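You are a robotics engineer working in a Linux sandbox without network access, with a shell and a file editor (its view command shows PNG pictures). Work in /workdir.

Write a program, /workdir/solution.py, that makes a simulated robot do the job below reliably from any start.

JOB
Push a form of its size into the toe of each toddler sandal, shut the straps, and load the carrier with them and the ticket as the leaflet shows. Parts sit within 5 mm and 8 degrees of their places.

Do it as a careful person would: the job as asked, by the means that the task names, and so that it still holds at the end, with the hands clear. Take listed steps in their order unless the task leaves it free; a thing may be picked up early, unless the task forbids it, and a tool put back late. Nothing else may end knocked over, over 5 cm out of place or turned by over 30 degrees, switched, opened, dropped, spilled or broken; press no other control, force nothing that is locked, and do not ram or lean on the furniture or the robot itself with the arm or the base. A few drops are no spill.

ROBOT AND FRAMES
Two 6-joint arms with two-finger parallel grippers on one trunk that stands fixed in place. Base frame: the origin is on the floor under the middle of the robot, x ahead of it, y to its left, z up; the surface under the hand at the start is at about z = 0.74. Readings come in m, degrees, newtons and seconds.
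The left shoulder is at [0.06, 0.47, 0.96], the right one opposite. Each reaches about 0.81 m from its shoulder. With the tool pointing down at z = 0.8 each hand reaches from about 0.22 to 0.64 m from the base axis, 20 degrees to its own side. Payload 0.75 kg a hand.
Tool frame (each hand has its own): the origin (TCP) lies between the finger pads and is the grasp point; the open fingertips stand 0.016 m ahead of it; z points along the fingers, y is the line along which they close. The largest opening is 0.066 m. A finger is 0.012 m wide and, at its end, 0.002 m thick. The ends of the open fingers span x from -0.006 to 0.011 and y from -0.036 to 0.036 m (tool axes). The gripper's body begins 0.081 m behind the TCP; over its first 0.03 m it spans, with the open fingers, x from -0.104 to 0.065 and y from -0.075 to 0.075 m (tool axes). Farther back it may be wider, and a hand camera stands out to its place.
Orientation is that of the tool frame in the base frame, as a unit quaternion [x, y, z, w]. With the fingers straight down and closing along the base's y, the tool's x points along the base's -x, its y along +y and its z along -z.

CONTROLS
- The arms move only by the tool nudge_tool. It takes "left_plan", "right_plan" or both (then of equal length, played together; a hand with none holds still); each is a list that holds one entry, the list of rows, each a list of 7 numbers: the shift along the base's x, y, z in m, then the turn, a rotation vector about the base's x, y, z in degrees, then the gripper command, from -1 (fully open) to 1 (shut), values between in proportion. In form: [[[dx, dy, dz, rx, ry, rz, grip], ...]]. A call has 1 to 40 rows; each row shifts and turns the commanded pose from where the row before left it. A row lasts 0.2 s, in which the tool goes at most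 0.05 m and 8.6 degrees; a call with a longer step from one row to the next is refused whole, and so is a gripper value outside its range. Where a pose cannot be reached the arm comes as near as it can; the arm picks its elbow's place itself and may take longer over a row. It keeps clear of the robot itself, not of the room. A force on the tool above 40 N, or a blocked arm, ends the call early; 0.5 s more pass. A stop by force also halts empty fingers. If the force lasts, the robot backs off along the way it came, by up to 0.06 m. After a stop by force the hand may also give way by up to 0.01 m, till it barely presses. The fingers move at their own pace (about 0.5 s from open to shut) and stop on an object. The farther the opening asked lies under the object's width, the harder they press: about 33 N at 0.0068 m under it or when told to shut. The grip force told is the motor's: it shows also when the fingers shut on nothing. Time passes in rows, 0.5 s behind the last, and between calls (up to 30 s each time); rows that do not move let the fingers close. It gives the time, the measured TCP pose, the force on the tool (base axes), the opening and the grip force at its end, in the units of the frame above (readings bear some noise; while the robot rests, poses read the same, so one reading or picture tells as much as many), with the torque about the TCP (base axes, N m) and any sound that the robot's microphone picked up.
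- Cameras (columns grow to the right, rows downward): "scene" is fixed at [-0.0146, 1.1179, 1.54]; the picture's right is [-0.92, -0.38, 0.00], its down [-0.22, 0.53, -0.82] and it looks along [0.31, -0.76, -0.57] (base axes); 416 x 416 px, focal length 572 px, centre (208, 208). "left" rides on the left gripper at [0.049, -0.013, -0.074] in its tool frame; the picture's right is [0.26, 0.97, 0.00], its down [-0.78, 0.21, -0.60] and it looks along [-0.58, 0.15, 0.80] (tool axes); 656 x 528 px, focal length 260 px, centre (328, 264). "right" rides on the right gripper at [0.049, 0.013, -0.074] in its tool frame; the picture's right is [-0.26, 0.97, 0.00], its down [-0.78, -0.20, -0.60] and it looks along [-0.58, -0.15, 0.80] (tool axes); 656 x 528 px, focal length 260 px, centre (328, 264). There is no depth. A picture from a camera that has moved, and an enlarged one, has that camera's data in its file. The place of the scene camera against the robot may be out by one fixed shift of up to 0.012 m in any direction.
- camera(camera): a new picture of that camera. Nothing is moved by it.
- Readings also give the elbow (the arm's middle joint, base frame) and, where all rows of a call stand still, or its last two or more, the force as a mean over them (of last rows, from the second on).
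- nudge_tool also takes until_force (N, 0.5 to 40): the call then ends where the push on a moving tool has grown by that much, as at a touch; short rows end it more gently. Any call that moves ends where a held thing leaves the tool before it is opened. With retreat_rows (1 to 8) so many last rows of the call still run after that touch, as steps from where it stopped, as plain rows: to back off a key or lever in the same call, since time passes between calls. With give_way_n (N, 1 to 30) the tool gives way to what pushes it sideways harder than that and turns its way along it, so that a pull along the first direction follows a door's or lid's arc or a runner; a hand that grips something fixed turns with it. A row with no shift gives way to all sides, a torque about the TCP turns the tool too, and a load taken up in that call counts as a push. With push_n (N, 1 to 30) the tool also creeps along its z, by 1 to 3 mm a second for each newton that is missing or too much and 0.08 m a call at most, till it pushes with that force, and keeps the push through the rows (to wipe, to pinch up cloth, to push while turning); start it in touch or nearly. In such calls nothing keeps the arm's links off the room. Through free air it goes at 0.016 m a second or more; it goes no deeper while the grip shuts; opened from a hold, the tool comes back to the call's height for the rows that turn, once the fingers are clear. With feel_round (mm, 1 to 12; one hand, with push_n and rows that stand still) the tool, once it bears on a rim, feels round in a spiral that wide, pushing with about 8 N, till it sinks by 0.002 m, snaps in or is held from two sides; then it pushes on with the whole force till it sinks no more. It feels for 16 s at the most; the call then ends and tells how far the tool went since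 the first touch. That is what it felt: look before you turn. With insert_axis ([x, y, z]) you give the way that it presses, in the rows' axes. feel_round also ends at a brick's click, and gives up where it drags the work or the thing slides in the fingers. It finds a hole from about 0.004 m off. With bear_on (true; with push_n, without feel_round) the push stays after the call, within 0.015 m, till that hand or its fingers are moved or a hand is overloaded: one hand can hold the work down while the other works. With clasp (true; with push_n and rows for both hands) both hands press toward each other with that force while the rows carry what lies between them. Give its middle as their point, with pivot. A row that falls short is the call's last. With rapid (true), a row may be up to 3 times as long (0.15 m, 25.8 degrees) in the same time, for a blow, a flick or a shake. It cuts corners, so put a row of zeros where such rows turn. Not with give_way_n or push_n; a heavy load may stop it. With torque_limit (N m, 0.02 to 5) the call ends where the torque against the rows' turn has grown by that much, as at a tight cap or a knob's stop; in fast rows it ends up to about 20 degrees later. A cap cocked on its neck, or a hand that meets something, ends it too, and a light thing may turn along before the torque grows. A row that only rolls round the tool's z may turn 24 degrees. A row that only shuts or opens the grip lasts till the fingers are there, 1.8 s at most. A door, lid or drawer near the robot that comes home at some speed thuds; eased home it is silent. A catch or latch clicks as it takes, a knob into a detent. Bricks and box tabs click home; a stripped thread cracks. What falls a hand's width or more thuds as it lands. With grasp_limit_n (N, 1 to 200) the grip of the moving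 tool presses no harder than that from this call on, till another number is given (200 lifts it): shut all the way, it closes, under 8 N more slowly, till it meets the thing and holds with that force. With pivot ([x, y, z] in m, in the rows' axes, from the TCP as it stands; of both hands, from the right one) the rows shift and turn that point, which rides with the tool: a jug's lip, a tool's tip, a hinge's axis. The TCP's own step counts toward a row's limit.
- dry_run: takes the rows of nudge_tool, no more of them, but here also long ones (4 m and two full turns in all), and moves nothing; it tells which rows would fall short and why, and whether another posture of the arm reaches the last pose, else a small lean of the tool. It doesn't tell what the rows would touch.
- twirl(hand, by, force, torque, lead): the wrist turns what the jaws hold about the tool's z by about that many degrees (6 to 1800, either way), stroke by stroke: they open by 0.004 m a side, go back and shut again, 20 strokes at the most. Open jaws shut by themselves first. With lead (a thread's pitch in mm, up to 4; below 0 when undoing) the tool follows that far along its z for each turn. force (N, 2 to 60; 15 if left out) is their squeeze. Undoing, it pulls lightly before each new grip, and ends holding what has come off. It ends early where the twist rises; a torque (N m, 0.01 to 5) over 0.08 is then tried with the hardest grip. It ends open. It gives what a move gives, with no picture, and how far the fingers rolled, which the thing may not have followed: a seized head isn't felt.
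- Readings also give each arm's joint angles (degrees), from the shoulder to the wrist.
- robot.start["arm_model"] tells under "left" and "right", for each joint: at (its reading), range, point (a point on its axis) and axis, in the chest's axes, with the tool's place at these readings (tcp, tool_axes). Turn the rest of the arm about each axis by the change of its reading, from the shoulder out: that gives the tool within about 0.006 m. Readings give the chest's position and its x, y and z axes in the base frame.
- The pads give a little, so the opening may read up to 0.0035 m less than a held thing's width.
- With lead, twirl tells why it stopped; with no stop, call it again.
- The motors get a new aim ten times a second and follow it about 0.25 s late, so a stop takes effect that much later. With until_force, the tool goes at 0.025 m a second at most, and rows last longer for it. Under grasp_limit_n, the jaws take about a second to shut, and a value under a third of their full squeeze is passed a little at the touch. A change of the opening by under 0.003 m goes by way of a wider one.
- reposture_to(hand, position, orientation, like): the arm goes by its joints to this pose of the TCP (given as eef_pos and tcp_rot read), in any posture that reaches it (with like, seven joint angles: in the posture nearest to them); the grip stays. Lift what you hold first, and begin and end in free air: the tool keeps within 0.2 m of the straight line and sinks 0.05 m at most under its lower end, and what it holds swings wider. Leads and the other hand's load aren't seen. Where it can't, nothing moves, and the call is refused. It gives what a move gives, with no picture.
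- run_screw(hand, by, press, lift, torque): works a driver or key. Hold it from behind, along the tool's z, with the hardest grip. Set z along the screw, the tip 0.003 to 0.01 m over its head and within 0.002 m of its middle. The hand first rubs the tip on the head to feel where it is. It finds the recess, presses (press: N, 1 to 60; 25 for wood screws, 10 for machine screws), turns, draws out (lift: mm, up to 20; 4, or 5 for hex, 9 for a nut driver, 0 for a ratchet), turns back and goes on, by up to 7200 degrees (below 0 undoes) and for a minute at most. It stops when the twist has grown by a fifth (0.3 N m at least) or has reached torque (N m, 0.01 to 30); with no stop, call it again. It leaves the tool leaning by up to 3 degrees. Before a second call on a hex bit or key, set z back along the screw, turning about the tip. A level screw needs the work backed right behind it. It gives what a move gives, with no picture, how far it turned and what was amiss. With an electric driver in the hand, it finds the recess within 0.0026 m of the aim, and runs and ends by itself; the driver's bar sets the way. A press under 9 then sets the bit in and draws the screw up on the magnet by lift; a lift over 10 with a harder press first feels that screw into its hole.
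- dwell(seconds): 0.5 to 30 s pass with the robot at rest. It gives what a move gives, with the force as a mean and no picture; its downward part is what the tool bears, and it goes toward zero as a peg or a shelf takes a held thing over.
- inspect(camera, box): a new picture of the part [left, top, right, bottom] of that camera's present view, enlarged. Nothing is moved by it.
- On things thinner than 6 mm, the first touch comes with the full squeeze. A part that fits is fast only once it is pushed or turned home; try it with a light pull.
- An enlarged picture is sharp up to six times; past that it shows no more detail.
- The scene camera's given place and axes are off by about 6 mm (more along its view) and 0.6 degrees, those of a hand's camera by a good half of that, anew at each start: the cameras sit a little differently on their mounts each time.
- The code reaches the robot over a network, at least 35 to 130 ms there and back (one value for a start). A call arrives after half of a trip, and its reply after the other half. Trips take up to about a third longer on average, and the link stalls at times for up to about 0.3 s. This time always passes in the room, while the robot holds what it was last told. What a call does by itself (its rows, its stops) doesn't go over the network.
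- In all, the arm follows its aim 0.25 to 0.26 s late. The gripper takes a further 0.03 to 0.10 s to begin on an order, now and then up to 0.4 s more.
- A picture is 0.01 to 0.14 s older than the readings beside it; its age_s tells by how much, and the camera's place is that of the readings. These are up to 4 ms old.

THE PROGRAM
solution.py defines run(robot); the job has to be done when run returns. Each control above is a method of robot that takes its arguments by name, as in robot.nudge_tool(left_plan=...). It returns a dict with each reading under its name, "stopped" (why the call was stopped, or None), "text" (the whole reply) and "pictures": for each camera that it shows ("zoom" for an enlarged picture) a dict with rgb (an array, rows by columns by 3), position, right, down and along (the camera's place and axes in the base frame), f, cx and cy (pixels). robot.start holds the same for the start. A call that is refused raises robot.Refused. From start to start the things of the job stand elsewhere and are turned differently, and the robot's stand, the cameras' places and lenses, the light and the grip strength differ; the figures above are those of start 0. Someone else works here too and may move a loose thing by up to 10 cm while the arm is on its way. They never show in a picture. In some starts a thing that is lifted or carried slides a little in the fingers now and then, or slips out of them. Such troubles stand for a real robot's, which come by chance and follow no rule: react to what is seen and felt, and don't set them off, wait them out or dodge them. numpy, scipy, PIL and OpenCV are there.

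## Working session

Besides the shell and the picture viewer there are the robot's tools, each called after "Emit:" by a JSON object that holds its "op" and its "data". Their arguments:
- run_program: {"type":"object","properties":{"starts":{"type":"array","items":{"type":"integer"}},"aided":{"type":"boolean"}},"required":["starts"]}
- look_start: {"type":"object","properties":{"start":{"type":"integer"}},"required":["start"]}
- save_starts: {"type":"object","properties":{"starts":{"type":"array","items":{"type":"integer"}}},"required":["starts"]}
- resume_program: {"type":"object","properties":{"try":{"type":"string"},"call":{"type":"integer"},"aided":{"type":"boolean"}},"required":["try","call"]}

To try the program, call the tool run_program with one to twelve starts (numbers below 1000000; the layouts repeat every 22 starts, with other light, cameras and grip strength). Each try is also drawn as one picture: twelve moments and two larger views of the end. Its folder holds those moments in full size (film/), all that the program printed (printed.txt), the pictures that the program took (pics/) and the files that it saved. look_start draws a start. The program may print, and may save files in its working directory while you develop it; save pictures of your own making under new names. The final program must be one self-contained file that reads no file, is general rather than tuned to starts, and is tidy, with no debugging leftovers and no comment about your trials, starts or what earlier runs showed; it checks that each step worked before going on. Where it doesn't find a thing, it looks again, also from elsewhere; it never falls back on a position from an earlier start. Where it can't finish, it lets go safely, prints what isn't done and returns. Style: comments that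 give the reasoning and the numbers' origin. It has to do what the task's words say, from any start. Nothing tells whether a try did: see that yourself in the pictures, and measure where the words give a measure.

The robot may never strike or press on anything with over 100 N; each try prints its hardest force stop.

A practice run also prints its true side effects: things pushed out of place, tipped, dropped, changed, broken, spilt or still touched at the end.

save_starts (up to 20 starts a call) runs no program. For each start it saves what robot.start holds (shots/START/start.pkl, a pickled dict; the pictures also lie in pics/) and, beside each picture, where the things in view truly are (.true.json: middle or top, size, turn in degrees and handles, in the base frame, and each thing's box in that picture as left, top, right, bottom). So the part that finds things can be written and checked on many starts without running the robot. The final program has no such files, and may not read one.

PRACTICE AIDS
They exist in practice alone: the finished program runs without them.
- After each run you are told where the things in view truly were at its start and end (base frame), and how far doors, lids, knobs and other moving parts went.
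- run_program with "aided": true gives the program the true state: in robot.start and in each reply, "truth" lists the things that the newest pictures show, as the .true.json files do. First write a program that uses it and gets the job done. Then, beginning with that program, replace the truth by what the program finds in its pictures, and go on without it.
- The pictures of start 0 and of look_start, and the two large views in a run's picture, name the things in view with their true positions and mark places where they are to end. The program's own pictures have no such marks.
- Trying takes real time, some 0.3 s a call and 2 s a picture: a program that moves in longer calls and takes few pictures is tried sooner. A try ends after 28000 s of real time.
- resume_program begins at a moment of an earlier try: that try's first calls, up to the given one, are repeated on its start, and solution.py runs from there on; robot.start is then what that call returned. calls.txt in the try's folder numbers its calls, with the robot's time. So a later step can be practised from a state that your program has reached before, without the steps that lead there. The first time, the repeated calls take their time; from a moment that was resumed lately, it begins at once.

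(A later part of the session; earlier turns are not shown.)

View /workdir/tmp/m.png

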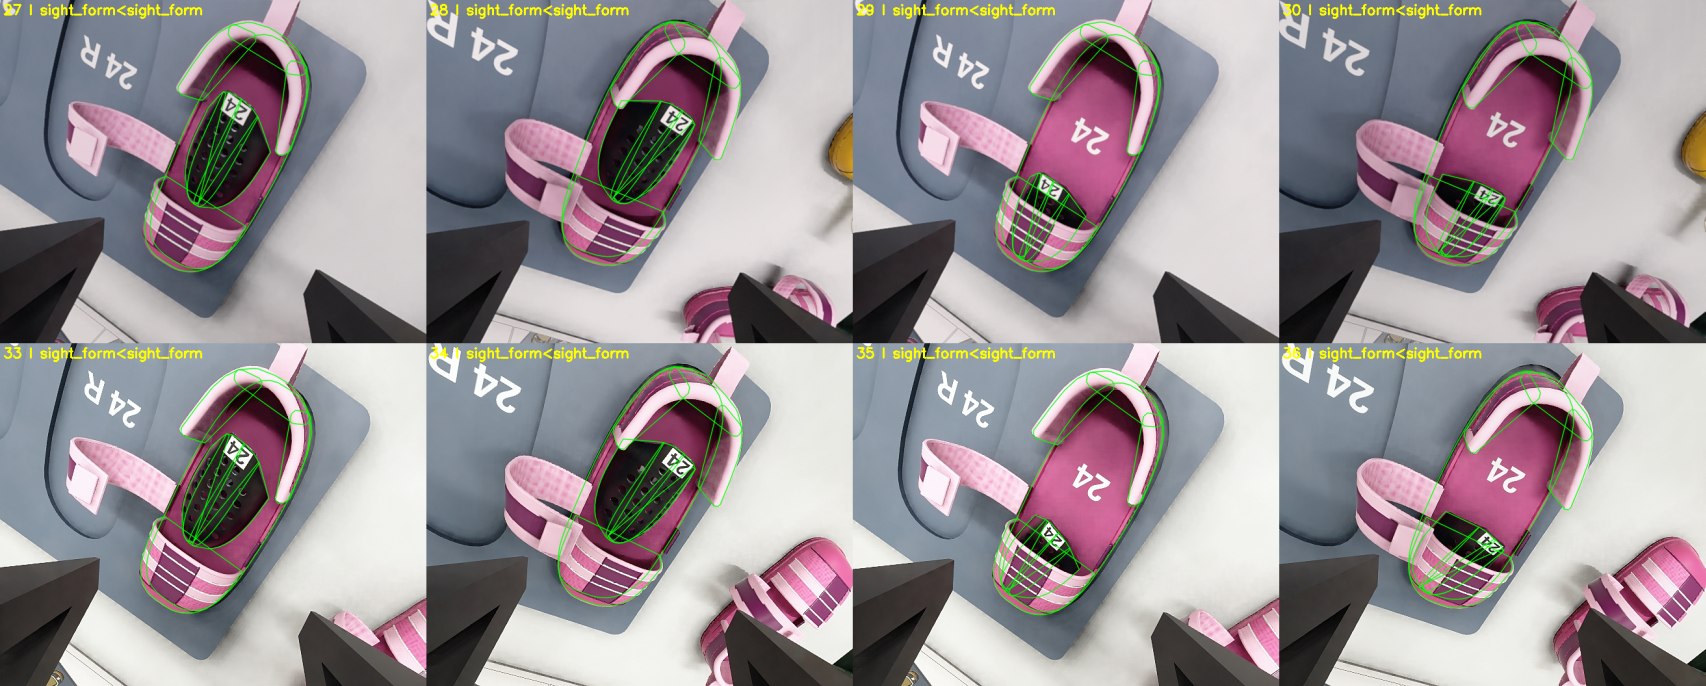

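```bash
cd /workdir; ls; ls src dev; wc -l src/*.py; cat mk.sh tr.sh; cat src/p1_geometry.py src/p2_arm.py
```

```text
__pycache__
chk.py
dev
mk.sh
mont.py
pics
runs
shots
solution.py
src
start0
tab.py
tmp
tr.sh
dev:
acc.py
ba.py
base0.py
carve.py
d1.py
d2.py
devlib.py
devlib_old.py
e0.py
e1.py
e10.py
e11.py
e12.py
e13.py
e14.py
e2.py
e3.py
e4.py
e5.py
e6.py
e7.py
e8.py
e9.py
ed.py
errm.py
fitshape.py
fitshape2.py
fitshape3.py
fitshape4.py
fitshape5.py
fitshape6.py
fr.py
fr2.py
fr3.py
fr4.py
fr5.py
fr6.py
ih.py
ins.py
lab.py
lay.py
lay2.py
lay3.py
lg.py
lib.py
off.py
pl1.py
pl2.py
pl3.py
plot.py
recal.py
sh.py
t1.py
t2.py
t3.py
t4.py
top.py
vw.py

src:
p1_geometry.py
p2_arm.py
p3_view.py
p4_shapes.py
p5_fit.py
p6_things.py
p7_plan.py
p8_cell.py
p9_job.py
  136 src/p1_geometry.py
  242 src/p2_arm.py
  188 src/p3_view.py
  100 src/p4_shapes.py
  148 src/p5_fit.py
  343 src/p6_things.py
  337 src/p7_plan.py
  195 src/p8_cell.py
  294 src/p9_job.py
 1983 total
#!/bin/bash
cd /workdir; cat src/p*.py dev/devlib.py dev/$1.py > solution.py; cat src/p*.py dev/devlib.py > dev/lib.py; python3 -m py_compile solution.py
#!/bin/bash
# tr.sh RUN [from-call]
awk -v n=${2:-0} -F/ '$1+0>=n' /workdir/runs/$1/trace.txt | sed -n '/CHECKPOINT/,$p' | grep -vE "grip 0.00|CHECKP|push_carrier None|survey$|recover$|lag (open_up|park|survey|sight_form|examine|pick<fetch|let_go|move<pick)|track_carrier<(examine|survey) carrier d .-?0\.. -?0" | cut -c1-140 | sed -e 's/ | / /g; s/-0\.0\b/0/g; s/\b0\.0\b/0/g; s/ p0 r0//; s/  */ /g'
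import contextlib
import copy
import functools
import itertools

import cv2
import numpy as np
from scipy.interpolate import CubicSpline
from scipy.optimize import least_squares, linear_sum_assignment
from scipy.spatial import ConvexHull
from scipy.spatial.transform import Rotation

DEG = np.pi / 180
MM = 0.001
TABLE = 0.74


class Failed(Exception):
    """A step did not work out; the message says which."""


# ---------------------------------------------------------------- geometry

def rot(axis, angle):
    """Rotation about the x (0), y (1) or z (2) axis."""
    c, s = np.cos(angle), np.sin(angle)
    i, j = (axis + 1) % 3, (axis + 2) % 3
    R = np.eye(3)
    R[i, i], R[i, j], R[j, i], R[j, j] = c, -s, s, c
    return R


def exp_rot(vector):
    return cv2.Rodrigues(np.asarray(vector, float))[0]


def log_rot(R):
    return Rotation.from_matrix(R).as_rotvec()


def frame(position=(0, 0, 0), R=np.eye(3)):
    T = np.eye(4)
    T[:3, :3], T[:3, 3] = R, position
    return T


def small_motion(x):
    """Pose from a shift and a rotation vector."""
    return frame(x[:3], exp_rot(x[3:6]))


def flat(x, y, yaw, z=TABLE):
    """Pose of a thing that stands level."""
    return frame((x, y, z), rot(2, yaw))


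HALF_TURN = frame(R=rot(2, np.pi))


def inv(T):
    return frame(-T[:3, 3] @ T[:3, :3], T[:3, :3].T)


def apply(T, points):
    return np.asarray(points) @ T[:3, :3].T + T[:3, 3]


def shifted(T, shift):
    """The pose moved along the base's axes."""
    return frame(shift) @ T


def raised(T, height):
    return shifted(T, (0, 0, height))


def backed(T, distance):
    """The tool's pose drawn back along its fingers."""
    return T @ frame((0, 0, -distance))


def mm(*values):
    return np.array(values, float) * MM


def yaw_of(T):
    return np.arctan2(T[1, 0], T[0, 0])


def tilt_of(T):
    return np.arccos(np.clip(T[2, 2], -1, 1))


def wrap(angle):
    return (angle + np.pi) % (2 * np.pi) - np.pi


def gap(A, B):
    """Distance and angle between two poses."""
    cosine = (np.sum(A[:3, :3] * B[:3, :3]) - 1) / 2
    return np.linalg.norm(A[:3, 3] - B[:3, 3]), np.arccos(np.clip(cosine, -1, 1))


def difference(A, B):
    """Shift and rotation vector from B to A, in the base's axes."""
    return np.r_[A[:3, 3] - B[:3, 3], log_rot(A[:3, :3] @ B[:3, :3].T)]


def between(A, B, share):
    turn = log_rot(B[:3, :3] @ A[:3, :3].T)
    return frame(A[:3, 3] + share * (B[:3, 3] - A[:3, 3]), exp_rot(share * turn) @ A[:3, :3])


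def unit(v):
    return v / np.maximum(np.linalg.norm(v, axis=-1, keepdims=True), 1e-12)


def pointing(heading, lean=0.0, side=0.0):
    """Tool orientation: fingers down, closing across `heading`, which is the way the hand's camera faces.

    The fingertips are then swung by `lean` toward the heading and by `side` to the left of it.
    """
    return rot(2, heading) @ rot(0, side) @ rot(1, np.pi - lean)


def resample(points, step, closed=True):
    """Evenly spaced points along a polyline."""
    line = np.vstack([points, points[:1]]) if closed else np.asarray(points)
    length = np.r_[0, np.cumsum(np.linalg.norm(np.diff(line, axis=0), axis=1))]
    at = np.linspace(0, length[-1], max(int(length[-1] / step), 2) + 1)
    at = at[:-1] if closed else at
    return np.stack([np.interp(at, length, column) for column in line.T], axis=1)


def at_height(points, z):
    return np.c_[points[:, :2], np.broadcast_to(z, len(points))]


# ---------------------------------------------------------------- the arms

# Link sizes, worked out from robot.start["arm_model"]; the upper arm is cranked.
UPPER_ARM, CRANK, FOREARM, HAND = 0.30585, 11.23 * DEG, 0.3, 0.1997
JOINTS = [0, 1, 3, 4, 5, 6]         # the third of the seven readings is a dummy
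# Working range of the joints: some degrees inside their stops, and away from the straight
# elbow and the straight wrist, where small steps of the tool need large ones of the joints.
JOINT_LOW = np.array([-120, -60, 22, -150, 10, -168]) * DEG
JOINT_HIGH = np.array([120, 68, 145, 150, 120, 168]) * DEG
# Expected size of the errors that calibration solves for, in the order of Arm.errors:
# joint zeros, camera shift and turn on its mount, shift and tilt of the arm's foot.
ERROR_SIZES = np.r_[np.array([1.5, 1.5, 1.5, 4, 2, 2]) * DEG, [4 * MM] * 3, [0.4 * DEG] * 3,
                    [5 * MM] * 3, [0.4 * DEG] * 2]
# The joints are soft: they sag under the arm's weight (per N m) and stick inside a band
# (at no load, and per N m). Measured by stepping each joint to and fro in free air.
SAG = np.array([0, 0.17, 0.095, 0.65, 0.35, 0]) * DEG
STICK = np.array([0.2, 0.6, 0.57, 0.1, 0.22, 0.28]) * DEG
STICK_PER_LOAD = np.array([0, 0.085, 0, 0, 0, 0]) * DEG
SCATTER = np.repeat([0.8 * MM, 0.2 * DEG], 3)       # of the tool's pose, when all that is made up for
ROW_SHIFT, ROW_TURN = 0.049, 8.4 * DEG      # just inside what one row may do
FULL_OPENING = 0.066


class Arm:
    """One arm: calibrated kinematics, and moves that make up for sag and friction.

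    Poses are true tool poses in the table's frame; joint angles are as the motors read them.
    """

    def __init__(self, robot, name):
        self.robot, self.name, self.reply = robot, name, robot.start
        self.side = 1 if name == "left" else -1
        model = robot.start["arm_model"][name]
        self.shoulder = np.add(robot.start["chest position"], model["point"][1])
        self.errors = np.zeros(len(ERROR_SIZES))
        self.joints = np.array(model["at"])[JOINTS] * DEG
        self.mount = inv(self.ideal_pose(self.joints)) @ stated_camera_pose(robot.start["pictures"][name])
        self.wanted = self.joints.copy()
        self.command = self.ideal_pose(self.joints - SAG * self.weight_torques(self.joints))
        self.slack = np.zeros(6)            # the side of its friction band that each joint is on, -1 to 1
        self.stick = STICK.copy()
        # Covariance of the errors of the two things that are learnt on the way: command and stick.
        self.doubt = np.diag(np.r_[5 * SCATTER, [0.1 * DEG] * 6] ** 2)
        self.grip = -1.0
        self.clicks = 0                     # heard during this arm's moves
        self.whites = []                    # the table's colour in this hand's pictures

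    # -- kinematics

    def links(self, q):
        """Elbow, wrist and the orientations of shoulder, forearm, wrist and tool."""
        s = -self.side
        turret = rot(2, s * q[0])
        elbow = self.shoulder + UPPER_ARM * turret @ rot(1, q[1] + CRANK)[:, 2]
        forearm = turret @ rot(1, q[1] + q[2]) @ rot(2, s * q[3])
        tool = forearm @ rot(1, q[4]) @ rot(2, s * q[5])
        return elbow, elbow + FOREARM * forearm[:, 2], turret, forearm, tool

    def ideal_pose(self, q):
        _, wrist, _, _, tool = self.links(q)
        return frame(wrist + HAND * tool[:, 2], tool)

    def ideal_joints(self, T):
        """Inverse of ideal_pose with the elbow up, for a pose or an array of them; NaN when out of reach."""
        s = -self.side
        x, y, z = np.moveaxis(T[..., :3, 3] - HAND * T[..., :3, 2] - self.shoulder, -1, 0)
        cosine = (x * x + y * y + z * z - UPPER_ARM ** 2 - FOREARM ** 2) / (2 * UPPER_ARM * FOREARM)
        bend, azimuth = np.arccos(np.where(np.abs(cosine) <= 1, cosine, np.nan)), np.arctan2(y, x)
        upper = np.arctan2(np.hypot(x, y), z) - np.arctan2(FOREARM * np.sin(bend), UPPER_ARM + FOREARM * cosine)
        ca, sa, cp, sp = np.cos(azimuth), np.sin(azimuth), np.cos(upper + bend), np.sin(upper + bend)
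        forearm = np.array([[ca * cp, sa * cp, -sp], [-sa, ca, 0 * ca], [ca * sp, sa * sp, cp]])
        M = np.einsum("ij...,...jk->ik...", forearm, T[..., :3, :3])
        return np.stack([s * azimuth, upper - CRANK, bend + CRANK, s * np.arctan2(M[1, 2], M[0, 2]),
                         np.arccos(np.clip(M[2, 2], -1, 1)), s * np.arctan2(M[2, 1], -M[2, 0])], axis=-1)

    def foot(self, errors):
        tilt = exp_rot([errors[15], errors[16], 0])
        return frame(self.shoulder + errors[12:15] - tilt @ self.shoulder, tilt)

    def tool_pose(self, q, errors=None):
        errors = self.errors if errors is None else errors
        return self.foot(errors) @ self.ideal_pose(q + errors[:6])

    def camera_mount(self, errors=None):
        errors = self.errors if errors is None else errors
        return frame(self.mount[:3, 3] + errors[6:9], exp_rot(errors[9:12]) @ self.mount[:3, :3])

    def camera_pose(self, q, errors=None):
        return self.tool_pose(q, errors) @ self.camera_mount(errors)

    def solve(self, poses):
        """Joint readings that put the tool at the poses."""
        return self.ideal_joints(inv(self.foot(self.errors)) @ poses) - self.errors[:6]

    def margin(self, poses):
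        """How far the joints are inside their working range at the poses; negative outside it."""
        q = self.solve(poses)
        return np.nan_to_num(np.minimum(q - JOINT_LOW, JOINT_HIGH - q).min(axis=-1), nan=-1.0)

    def weight_torques(self, q):
        """Gravity's torque on each joint, from rough link masses (the scale is absorbed in SAG)."""
        elbow, wrist, turret, forearm, tool = self.links(q)
        hand = (0.9, wrist + tool @ (-0.01, 0, 0.09))
        lower = (0.75, elbow + 0.6 * (wrist - elbow))
        upper = (0.8, self.shoulder + 0.7 * (elbow - self.shoulder))

        def about(axis, point, *loads):
            lever = sum(mass * (centre - point) for mass, centre in loads)
            return 9.81 * (axis[1] * lever[0] - axis[0] * lever[1])

        return np.array([0, about(turret[:, 1], self.shoulder, upper, lower, hand),
                         about(turret[:, 1], elbow, lower, hand), about(-self.side * forearm[:, 2], wrist, hand),
                         about(forearm[:, 1], wrist, hand), 0])

    # -- readings

    @property
    def pose(self):
        return self.tool_pose(self.joints)

    @property
    def goal(self):
        """Where the last move was meant to end."""
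        return self.tool_pose(self.wanted)

    @property
    def opening(self):
        return self.reply[self.name + "_opening"]

    def take_reading(self, reply):
        self.reply = reply
        self.clicks += any("heard" in line and "click" in line for line in reply["text"].splitlines())
        coarse = np.array(reply[self.name + "_joint angles"])[JOINTS] * DEG
        # The position is told more finely than the joint angles, so the angles are worked back from it.
        q = self.ideal_joints(frame(reply[self.name + "_eef_pos"], self.ideal_pose(coarse)[:3, :3]))
        self.joints = q if np.abs(q - coarse).max() < 1 * DEG else coarse

    # -- moves

    def send(self, commands, **options):
        """Play commanded poses, one a row, split where a row would be too long."""
        rows, last = [], self.command
        for T in commands:
            shift, turn = T[:3, 3] - last[:3, 3], log_rot(T[:3, :3] @ last[:3, :3].T)
            parts = int(max(np.linalg.norm(shift) / ROW_SHIFT, np.linalg.norm(turn) / ROW_TURN)) + 1
            rows += [[*(shift / parts).tolist(), *(turn / parts / DEG).tolist(), self.grip]] * parts
            last = T
        self.command = last
        for first in range(0, len(rows), 40):
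            reply = self.robot.nudge_tool(**{self.name + "_plan": [rows[first:first + 40]]}, **options)
            self.take_reading(reply)
            if reply["stopped"]:
                self.rebase()
                raise Failed(f"the {self.name} arm was stopped: {reply['stopped']}")

    def rebase(self):
        """After a stop the robot holds about the pose that it reads; the next free move tells how nearly."""
        self.command = self.ideal_pose(self.joints)
        self.wanted, self.slack = self.joints.copy(), np.zeros(6)
        self.doubt[:6, :6] += np.diag((15 * SCATTER) ** 2)

    def lead(self, q):
        """The joint command that brings the joints to q: ahead by the sag and by the friction band."""
        load = self.weight_torques(q)
        return q - SAG * load + self.slack * (self.stick + STICK_PER_LOAD * np.abs(load))

    def follow(self, path, free=True, band=1.0):
        """Run through joint angles, one set a row. In free air the lag that is left over is learnt."""
        commands, last = [], self.joints
        for q in path:
            self.slack = np.clip(self.slack + (q - last) / (0.04 * DEG), -band, band)
            commands.append(self.ideal_pose(self.lead(q)))
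            last = q
        self.wanted = last
        self.send(commands + commands[-1:])
        if free:
            self.learn()

    def learn(self):
        """One step of a Kalman filter on the tool's miss, which errors of command and stick add up to."""
        wanted = self.ideal_pose(self.wanted)
        per_joint = [difference(self.ideal_pose(self.wanted + 1e-4 * step), wanted) / 1e-4 for step in np.eye(6)]
        slopes = np.c_[np.eye(6), -np.transpose(per_joint) * self.slack]
        self.doubt[:6, :6] += np.diag((0.5 * SCATTER) ** 2)
        spread = slopes @ self.doubt @ slopes.T + np.diag(SCATTER ** 2)
        miss = difference(self.ideal_pose(self.joints), wanted)
        # A miss of over three standard deviations is likelier a touch, so it counts the less the larger it is.
        spread *= max(miss @ np.linalg.solve(spread, miss) / 9, 1)
        gain = self.doubt @ slopes.T @ np.linalg.inv(spread)
        x = gain @ miss
        self.command = frame(self.command[:3, 3] + x[:3], exp_rot(x[3:6]) @ self.command[:3, :3])
        self.stick += x[6:]
        self.doubt -= gain @ slopes @ self.doubt

    def settle(self, tolerance):
        """Close in on the goal until the tool is within the tolerance; its height counts half."""
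        last = np.zeros(3)
        for _ in range(4):
            miss = difference(self.pose, self.goal)
            if np.linalg.norm(miss * (1, 1, 0.5, 0.05, 0.05, 0.1)) < tolerance:
                break
            # In free air no miss is this large, or stays: pushing on would lean on something.
            if np.linalg.norm(miss[:3]) > 0.008 or miss[:3] @ last > 0.0037 ** 2:
                raise Failed(f"something is in the way of the {self.name} hand")
            self.follow([self.wanted], band=0.75)       # a joint that is led across its whole band overshoots
            last = miss[:3]

    def straight_path(self, last, poses, step):
        rows = []
        for T in poses:
            distance, angle = gap(last, T)
            count = int(max(distance / step, angle / min(8 * step, 7 * DEG))) + 1
            rows += [between(last, T, (k + 1) / count) for k in range(count)]
            last = T
        if self.margin(rows).min() < -2 * DEG:
            raise Failed(f"the {self.name} arm cannot reach along its way")
        return list(self.solve(rows))

    def move(self, *poses, step=0.02, tolerance=None, free=True):
        """Straight lines through the poses, `step` metres a row."""
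        self.follow(self.straight_path(self.goal, poses, step), free)
        if tolerance:
            self.settle(tolerance)

    def joint_path(self, start, end, step=0.035):
        """Joint angles blended from start to end, easing in and out."""
        swing = np.abs(end - start)
        count = int(max(swing @ (0.6, 0.6, 0.4, 0.15, 0.2, 0) / step, np.linalg.norm(swing[2:]) / (6.5 * DEG))) + 3
        speeds = np.minimum(np.minimum(np.arange(count), np.arange(count)[::-1]) + 1, 3)
        return [start + share * (end - start) for share in np.cumsum(speeds) / speeds.sum()]

    def swing(self, T):
        """By the joints to T; only for poses high above the table."""
        if self.margin(T) < 0:
            raise Failed(f"the {self.name} arm cannot reach its lookout")
        self.follow(self.joint_path(self.wanted, self.solve(T)))

    def set_opening(self, opening, **options):
        self.grip = float(np.clip(1 - 2 * opening / FULL_OPENING, -1, 1))
        self.send([self.command] * 3, **options)
```

```bash
cd /workdir; cat src/p3_view.py src/p4_shapes.py
```

```text
# ---------------------------------------------------------------- pictures

def stated_camera_pose(picture):
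    axes = np.c_[picture["right"], picture["down"], picture["along"]]
    return frame(picture["position"], Rotation.from_matrix(axes).as_matrix())


class View:
    """A hand camera's picture, balanced so that the table is (1, 1, 1), with the joint angles it was taken at."""

    def __init__(self, arm, picture, wide):
        self.arm, self.opening = arm, arm.opening
        self.joints = arm.ideal_joints(stated_camera_pose(picture) @ inv(arm.mount))
        self.focal, self.centre = picture["f"], np.array([picture["cx"], picture["cy"]])
        rgb = picture["rgb"].astype(np.float32)
        if wide:
            arm.whites.append(table_colour(rgb))
        self.image = rgb / np.median(arm.whites, axis=0).astype(np.float32)
        self.size = np.array(rgb.shape[1::-1])
        self.pose = arm.camera_pose(self.joints)
        self.tool = arm.tool_pose(self.joints)
        self.fingers = finger_mask(self)

    def project(self, points, pose=None):
        local = apply(inv(self.pose if pose is None else pose), points)
        return local[..., :2] / np.maximum(local[..., 2:], 0.005) * self.focal + self.centre

    def colours_at(self, points):
        """The colours where the points would show; those outside the picture or behind the fingers are left out."""
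        pixels = self.project(points)
        at = pixels[lookup(self.fingers, pixels) == 0].astype(int)
        return self.image[at[:, 1], at[:, 0]]

    def on_plane(self, pixels, z):
        """Where the rays through the pixels meet the level plane at height z."""
        rays = np.c_[(pixels - self.centre) / self.focal, np.ones(len(pixels))] @ self.pose[:3, :3].T
        return self.pose[:3, 3] + rays * (z - self.pose[2, 3]) / np.minimum(rays[:, 2:], -1e-3)


def table_colour(rgb):
    """The typical colour of the bright, nearly grey pixels."""
    pixels = rgb[::4, ::4].reshape(-1, 3)
    level = pixels.mean(axis=1)
    greyish = np.ptp(pixels, axis=1) < 0.22 * level
    if greyish.sum() < 50:
        return np.float32([190, 190, 190])
    return np.median(pixels[greyish & (level >= 0.75 * np.percentile(level[greyish], 97))], axis=0)


def sample(image, pixels):
    """Bilinear values at a two-dimensional array of pixel positions; NaN outside the picture."""
    at = pixels.astype(np.float32) - 0.5
    return cv2.remap(image, at[..., 0], at[..., 1], cv2.INTER_LINEAR,
                     borderMode=cv2.BORDER_CONSTANT, borderValue=(np.nan,) * 4)


def blueness(image):
    return (image[..., 2] - image[..., 0]) / (image.mean(axis=-1) + 0.1)


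def find_edges(view, pixels, normals, reach, inside, outside):
    """Along each normal, the strongest change of colour with `inside` colour before and `outside` colour after it.

    Returns the offsets in pixels and which of them were found.
    """
    steps = np.arange(-round(reach) - 3.5, round(reach) + 3.6, 0.5)
    colours = sample(view.image, pixels[:, None] + steps[:, None] * normals[:, None])
    change = colours[:, 9:-5] - colours[:, 5:-9]
    # Changes of hue count more than those of brightness, which shadows cause too.
    strength = np.sqrt(np.sum(change ** 2, axis=-1) + 12 * np.var(change, axis=-1))
    score = np.nan_to_num(strength * (inside(colours[:, :-14]) & outside(colours[:, 14:])))
    best = np.clip(score.argmax(axis=1), 1, score.shape[1] - 2)
    before, peak, after = (strength[np.arange(len(best)), best + k] for k in (-1, 0, 1))
    offsets = steps[7:-7][best] + 0.25 * np.clip((before - after) / np.minimum(before - 2 * peak + after, -1e-6), -2, 2)
    found = (score.max(axis=1) > 0.1) & (peak >= before) & (peak >= after) & np.isfinite(offsets)
    return offsets, found


# ---------------------------------------------------------------- the carrier

# The carrier's frame: origin on the table under its middle, x toward the toes, y toward pocket 24 L.
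PLATE_HALF, PLATE_CORNER, PLATE_TOP = np.array([0.108, 0.21]), 0.012, 0.012


def plate_outline():
    quarter = np.linspace(0, np.pi / 2, 8)
    arcs = [(PLATE_HALF - PLATE_CORNER) * sign + PLATE_CORNER * np.c_[np.cos(quarter + k * np.pi / 2),
                                                                      np.sin(quarter + k * np.pi / 2)]
            for k, sign in enumerate([(1, 1), (-1, 1), (-1, -1), (1, -1)])]
    points = resample(np.vstack(arcs), 0.005)
    along = unit(np.roll(points, -1, axis=0) - np.roll(points, 1, axis=0))
    return at_height(points, 0), at_height(along, 0), at_height(along[:, ::-1] * (1, -1), 0)


def is_plate(colours):
    return (blueness(colours) > 0.14) & (colours[..., 1] > colours[..., 0])


def is_table(colours):
    level = colours.mean(axis=-1)
    return (level > 0.55) & (np.ptp(colours, axis=-1) < 0.16 * level)


def brightness(colours):
    return colours.mean(axis=-1)


def rough_carrier_pose(view):
    """The carrier from the largest blue patch; None unless all of it is in the picture."""
    smooth = cv2.GaussianBlur(view.image, (0, 0), 1.2)
    blue = (is_plate(smooth) & (brightness(smooth) > 0.22)).astype(np.uint8)
    outlines, _ = cv2.findContours(cv2.morphologyEx(blue, cv2.MORPH_OPEN, np.ones((5, 5), np.uint8)),
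                                   cv2.RETR_EXTERNAL, cv2.CHAIN_APPROX_NONE)
    if not outlines:
        return None
    outline = view.on_plane(max(outlines, key=cv2.contourArea)[:, 0] + 0.5, TABLE + PLATE_TOP)
    (x, y), sides, angle = cv2.minAreaRect(outline[:, :2].astype(np.float32))
    # Before calibration the camera's tilt can stretch the plate by about a fifth.
    if np.abs(np.sort(sides) / (2 * PLATE_HALF) - 1).max() > 0.25:
        return None
    return flat(x, y, (angle + (90 if sides[0] > sides[1] else 0)) * DEG)


def fit_plate(view, carrier, reaches):
    """The camera's pose in the carrier's frame, from the plate's outline.

    Returns that pose and a matrix that turns an error of it into standard deviations,
    or None if too little of the outline fits.
    """
    base, along, outward = plate_outline()
    guess = inv(carrier) @ view.pose
    x = np.zeros(6)
    for reach in reaches:
        camera = guess @ small_motion(x)
        # Where the plate's side faces the camera, the silhouette is its lower edge.
        hidden = np.sum((camera[:3, 3] - base) * outward, axis=1) < 0
        points = at_height(base, PLATE_TOP * hidden)
        pixels = view.project(points, camera)
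        normals = unit(view.project(points + MM * along, camera) - pixels)[:, ::-1] * (1, -1)
        normals *= np.sign(np.sum(normals * (view.project(points + MM * outward, camera) - pixels), axis=1))[:, None]
        offsets, found = find_edges(view, pixels, normals, reach, is_plate, is_table)
        if found.sum() < 40:
            return None
        points, normals, edges = points[found], normals[found], (pixels + offsets[:, None] * normals)[found]

        def misfit(x):
            off = np.sum((view.project(points, guess @ small_motion(x)) - edges) * normals, axis=1)
            return np.r_[off, x * reach / 6 / np.repeat([0.03, 0.1], 3)]

        fit = least_squares(misfit, x, loss="cauchy", f_scale=reach / 6, x_scale=0.01)
        x = fit.x
    good = np.abs(fit.fun[:-6]) < 0.7
    if good.sum() < 40 or good.mean() < 0.7:
        return None
    # Neighbouring edge points err alike, so each counts as 0.5 px; the arm model itself is good to 0.2 mm and 0.06 degrees.
    spread = 0.5 ** 2 * np.linalg.inv(fit.jac.T @ fit.jac) + np.diag(np.repeat([0.2 * MM, 0.06 * DEG], 3) ** 2)
    return guess @ small_motion(x), np.linalg.inv(np.linalg.cholesky(spread))


def adjust(arms, sightings, carriers):
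    """Solve for both arms' errors and the carrier's places so that all sightings of it agree.

    A sighting is (arm, joint angles, index into carriers, camera pose in the carrier's frame, weight).
    Updates arms and carriers in place and returns each sighting's misfit in standard deviations.
    """
    count = len(ERROR_SIZES)

    def unpack(x):
        errors = {arm: x[k * count:(k + 1) * count] * ERROR_SIZES for k, arm in enumerate(arms)}
        return errors, [flat(*place) for place in x[len(arms) * count:].reshape(-1, 3) * 0.01]

    def misfits(x):
        errors, places = unpack(x)
        rows = []
        for arm, joints, index, seen, weight in sightings:
            off = inv(places[index] @ seen) @ arm.camera_pose(joints, errors[arm])
            rows.append(weight @ np.r_[off[:3, 3], cv2.Rodrigues(off[:3, :3])[0][:, 0]])
        return np.array(rows)

    start = np.r_[np.concatenate([arm.errors / ERROR_SIZES for arm in arms]),
                  np.ravel([(T[0, 3], T[1, 3], yaw_of(T)) for T in carriers]) / 0.01]
    x = least_squares(lambda x: np.r_[misfits(x).ravel(), x[:len(arms) * count]], start, method="lm").x
    errors, carriers[:] = unpack(x)
    for arm in arms:
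        arm.errors = errors[arm]
    return np.linalg.norm(misfits(x), axis=1) / np.sqrt(6)


# ---------------------------------------------------------------- shapes

# Things are modelled as unions of convex parts. The numbers (mm) were fitted to outlines in
# calibrated close-ups of size 24; size 21 is the same shape, scaled by the ratio of the lengths.
SCALE = {24: 1.0, 21: 0.895}
FOOTBED = 12.5
BALL = unit(np.array([p for p in itertools.product((-1.0, 0.0, 1.0), repeat=3) if any(p)]))


def rounded(first, last, count, *fullness):
    """An arc of the unit circle, squared off the more the farther `fullness` is above 2."""
    angles = np.linspace(first, last, count) * DEG
    arc = np.c_[np.cos(angles), np.sin(angles)]
    return np.sign(arc) * np.abs(arc) ** (2 / np.array(fullness))


def mirrored(points):
    return np.vstack([points, points[::-1] * (1, -1, 1)])


def dome(rim, heights, arch, base):
    """Copies of an arch, stood on the points (x, half width) of a rim."""
    return np.array([(x, width * y, base + height * z) for (x, width), height in zip(rim, heights) for y, z in arch])


def box(x, y, z):
    return np.array(list(itertools.product(x, y, z)), float)


# The padded edge of the heel wall, from its front end to the middle of the back.
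COLLAR = CubicSpline(range(-3, 4), [(-35.5, 33.4, 46.2), (-58.3, 27.2, 45.3), (-70.5, 17.8, 48.1), (-75.7, 0, 54.6),
                                    (-70.5, -17.8, 48.1), (-58.3, -27.2, 45.3), (-35.5, -33.4, 46.2)])
VAMP_EDGE = 23.6


def sandal_parts(size, foot):
    """Sole, toe cap and three pieces of the heel wall. x points to the toe; foot is 1 for left and -1 for right."""
    rim = np.r_[rounded(0, 90, 15, 3.2, 2.7) * (61.5, 36.2), rounded(95, 180, 15, 2.7, 2.85) * (101.3, 36.2)] + (19.9, 0)
    sole = mirrored(np.vstack([at_height(rim, 0.6), at_height(rim, 13.6)]))
    cap = rounded(0, 90, 12, 3.2, 2.7)
    heights = (36.8 - 11.2 * cap[:, 0]) * cap[:, 1] ** 0.7
    toe = dome(cap * (57.2, 35.5) + (VAMP_EDGE, 0), heights, rounded(0, 180, 13, 3.65, 2.2), 13.6)
    top = COLLAR(np.linspace(-3, 3, 13))
    bottom = at_height(top * (1.113, 0.98, 1) + (4.1, 0, 0), 16.6)
    heel = [(np.r_[top[k:k + 5], bottom[k:k + 5]][:, None] + 3 * BALL).reshape(-1, 3) for k in (0, 4, 8)]
    for part in sole, toe:      # the toe is drawn toward the inner side
        part[:, 1] -= foot * 4.8 * np.clip((part[:, 0] - 19) / 62.4, 0, 1) ** 2.35
    return [part * SCALE[size] * MM for part in (sole, toe, *heel)]


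# The strap is a stiff band on a hinge at the sandal's inner side; its line is given across the sandal, as it stands open.
HINGE, STRAP_OPEN, STRAP_EDGES = np.array([36.0, 21.0]), 95 * DEG, (-2.0, 19.5)
STRAP_LINE = np.array([(36, 21), (52, 21), (68, 27), (79, 42), (82, 58), (77, 75), (62, 88), (45, 89)])
STRAP_TAB = (42, 97)


def strap_points(size, foot, angle, line=STRAP_LINE):
    """Points of the strap's middle line, with the strap open by this angle."""
    across = (line - HINGE) @ rot(2, STRAP_OPEN - angle)[:2, :2].T + HINGE
    return np.c_[np.full(len(line), np.mean(STRAP_EDGES)), across * (-foot, 1)] * SCALE[size] * MM


def strap_parts(size, foot, angle):
    line = strap_points(size, foot, angle)
    edges = box(np.subtract(STRAP_EDGES, np.mean(STRAP_EDGES)) * SCALE[size], (-1, 1), (-1, 1)) * MM
    return [(line[k:k + 2, None] + edges).reshape(-1, 3) for k in range(len(line) - 1)]


FORM_HALF_LENGTH, FORM_HEIGHT = 37.5, 34.5


def strips(shell, width):
    """A shell, given as arches one behind the other, cut lengthwise into convex parts."""
    return [shell[:, k:k + width + 1].reshape(-1, 3) for k in range(0, shell.shape[1] - 1, width)]


def form_shell(size):
    """x points to the form's nose; its open rear, 2.4 mm thick, leans back to the lip."""
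    nose = rounded(0, 90, 12, 2.2)
    arch = np.array([(1, 0), (0.61, 0.65), (0.48, 0.85), (0.31, 0.96), (0, 1)])
    arch = np.r_[arch, arch[-2::-1] * (-1, 1)]
    front = dome(nose * (43.5, 25.6) - (6, 0), (29.4 - 6.6 * nose[:, 0]) * nose[:, 1] ** 0.62, arch, 0)
    rear = np.c_[-20.4 - 17.1 * arch[:, 1], arch * (25.6, FORM_HEIGHT)]
    return np.vstack([front, rear * (1, 0.91, 0.93), rear]).reshape(-1, len(arch), 3) * SCALE[size] * MM


FORM_LABEL = np.array([(x, y, z - 0.022 * y * y) for x, z in [(-36.3, 34.5), (-26.6, 33)] for y in (-8, -4, 0, 4, 8)])


# A finger's cross-section (mm, tool axes) by the height above the TCP, measured in side views:
# height, least x, greatest x, inner face and outer face from half the opening.
FINGER = np.array([(-16, -4, 8, 0, 2), (0, -10, 11, 1.4, 8.5), (20, -19, 16, 3, 19.5), (30, -23, 19, 4, 25),
                   (45, -30, 27, 5, 27), (70, -30, 27, 5, 27)], float)


def finger_parts(opening):
    points = np.vstack([box((x0, x1), (inner, outer), [-h]) for h, x0, x1, inner, outer in FINGER]) * MM
    return [(points + (0, opening / 2, 0)) * (1, side, 1) for side in (1, -1)]
```

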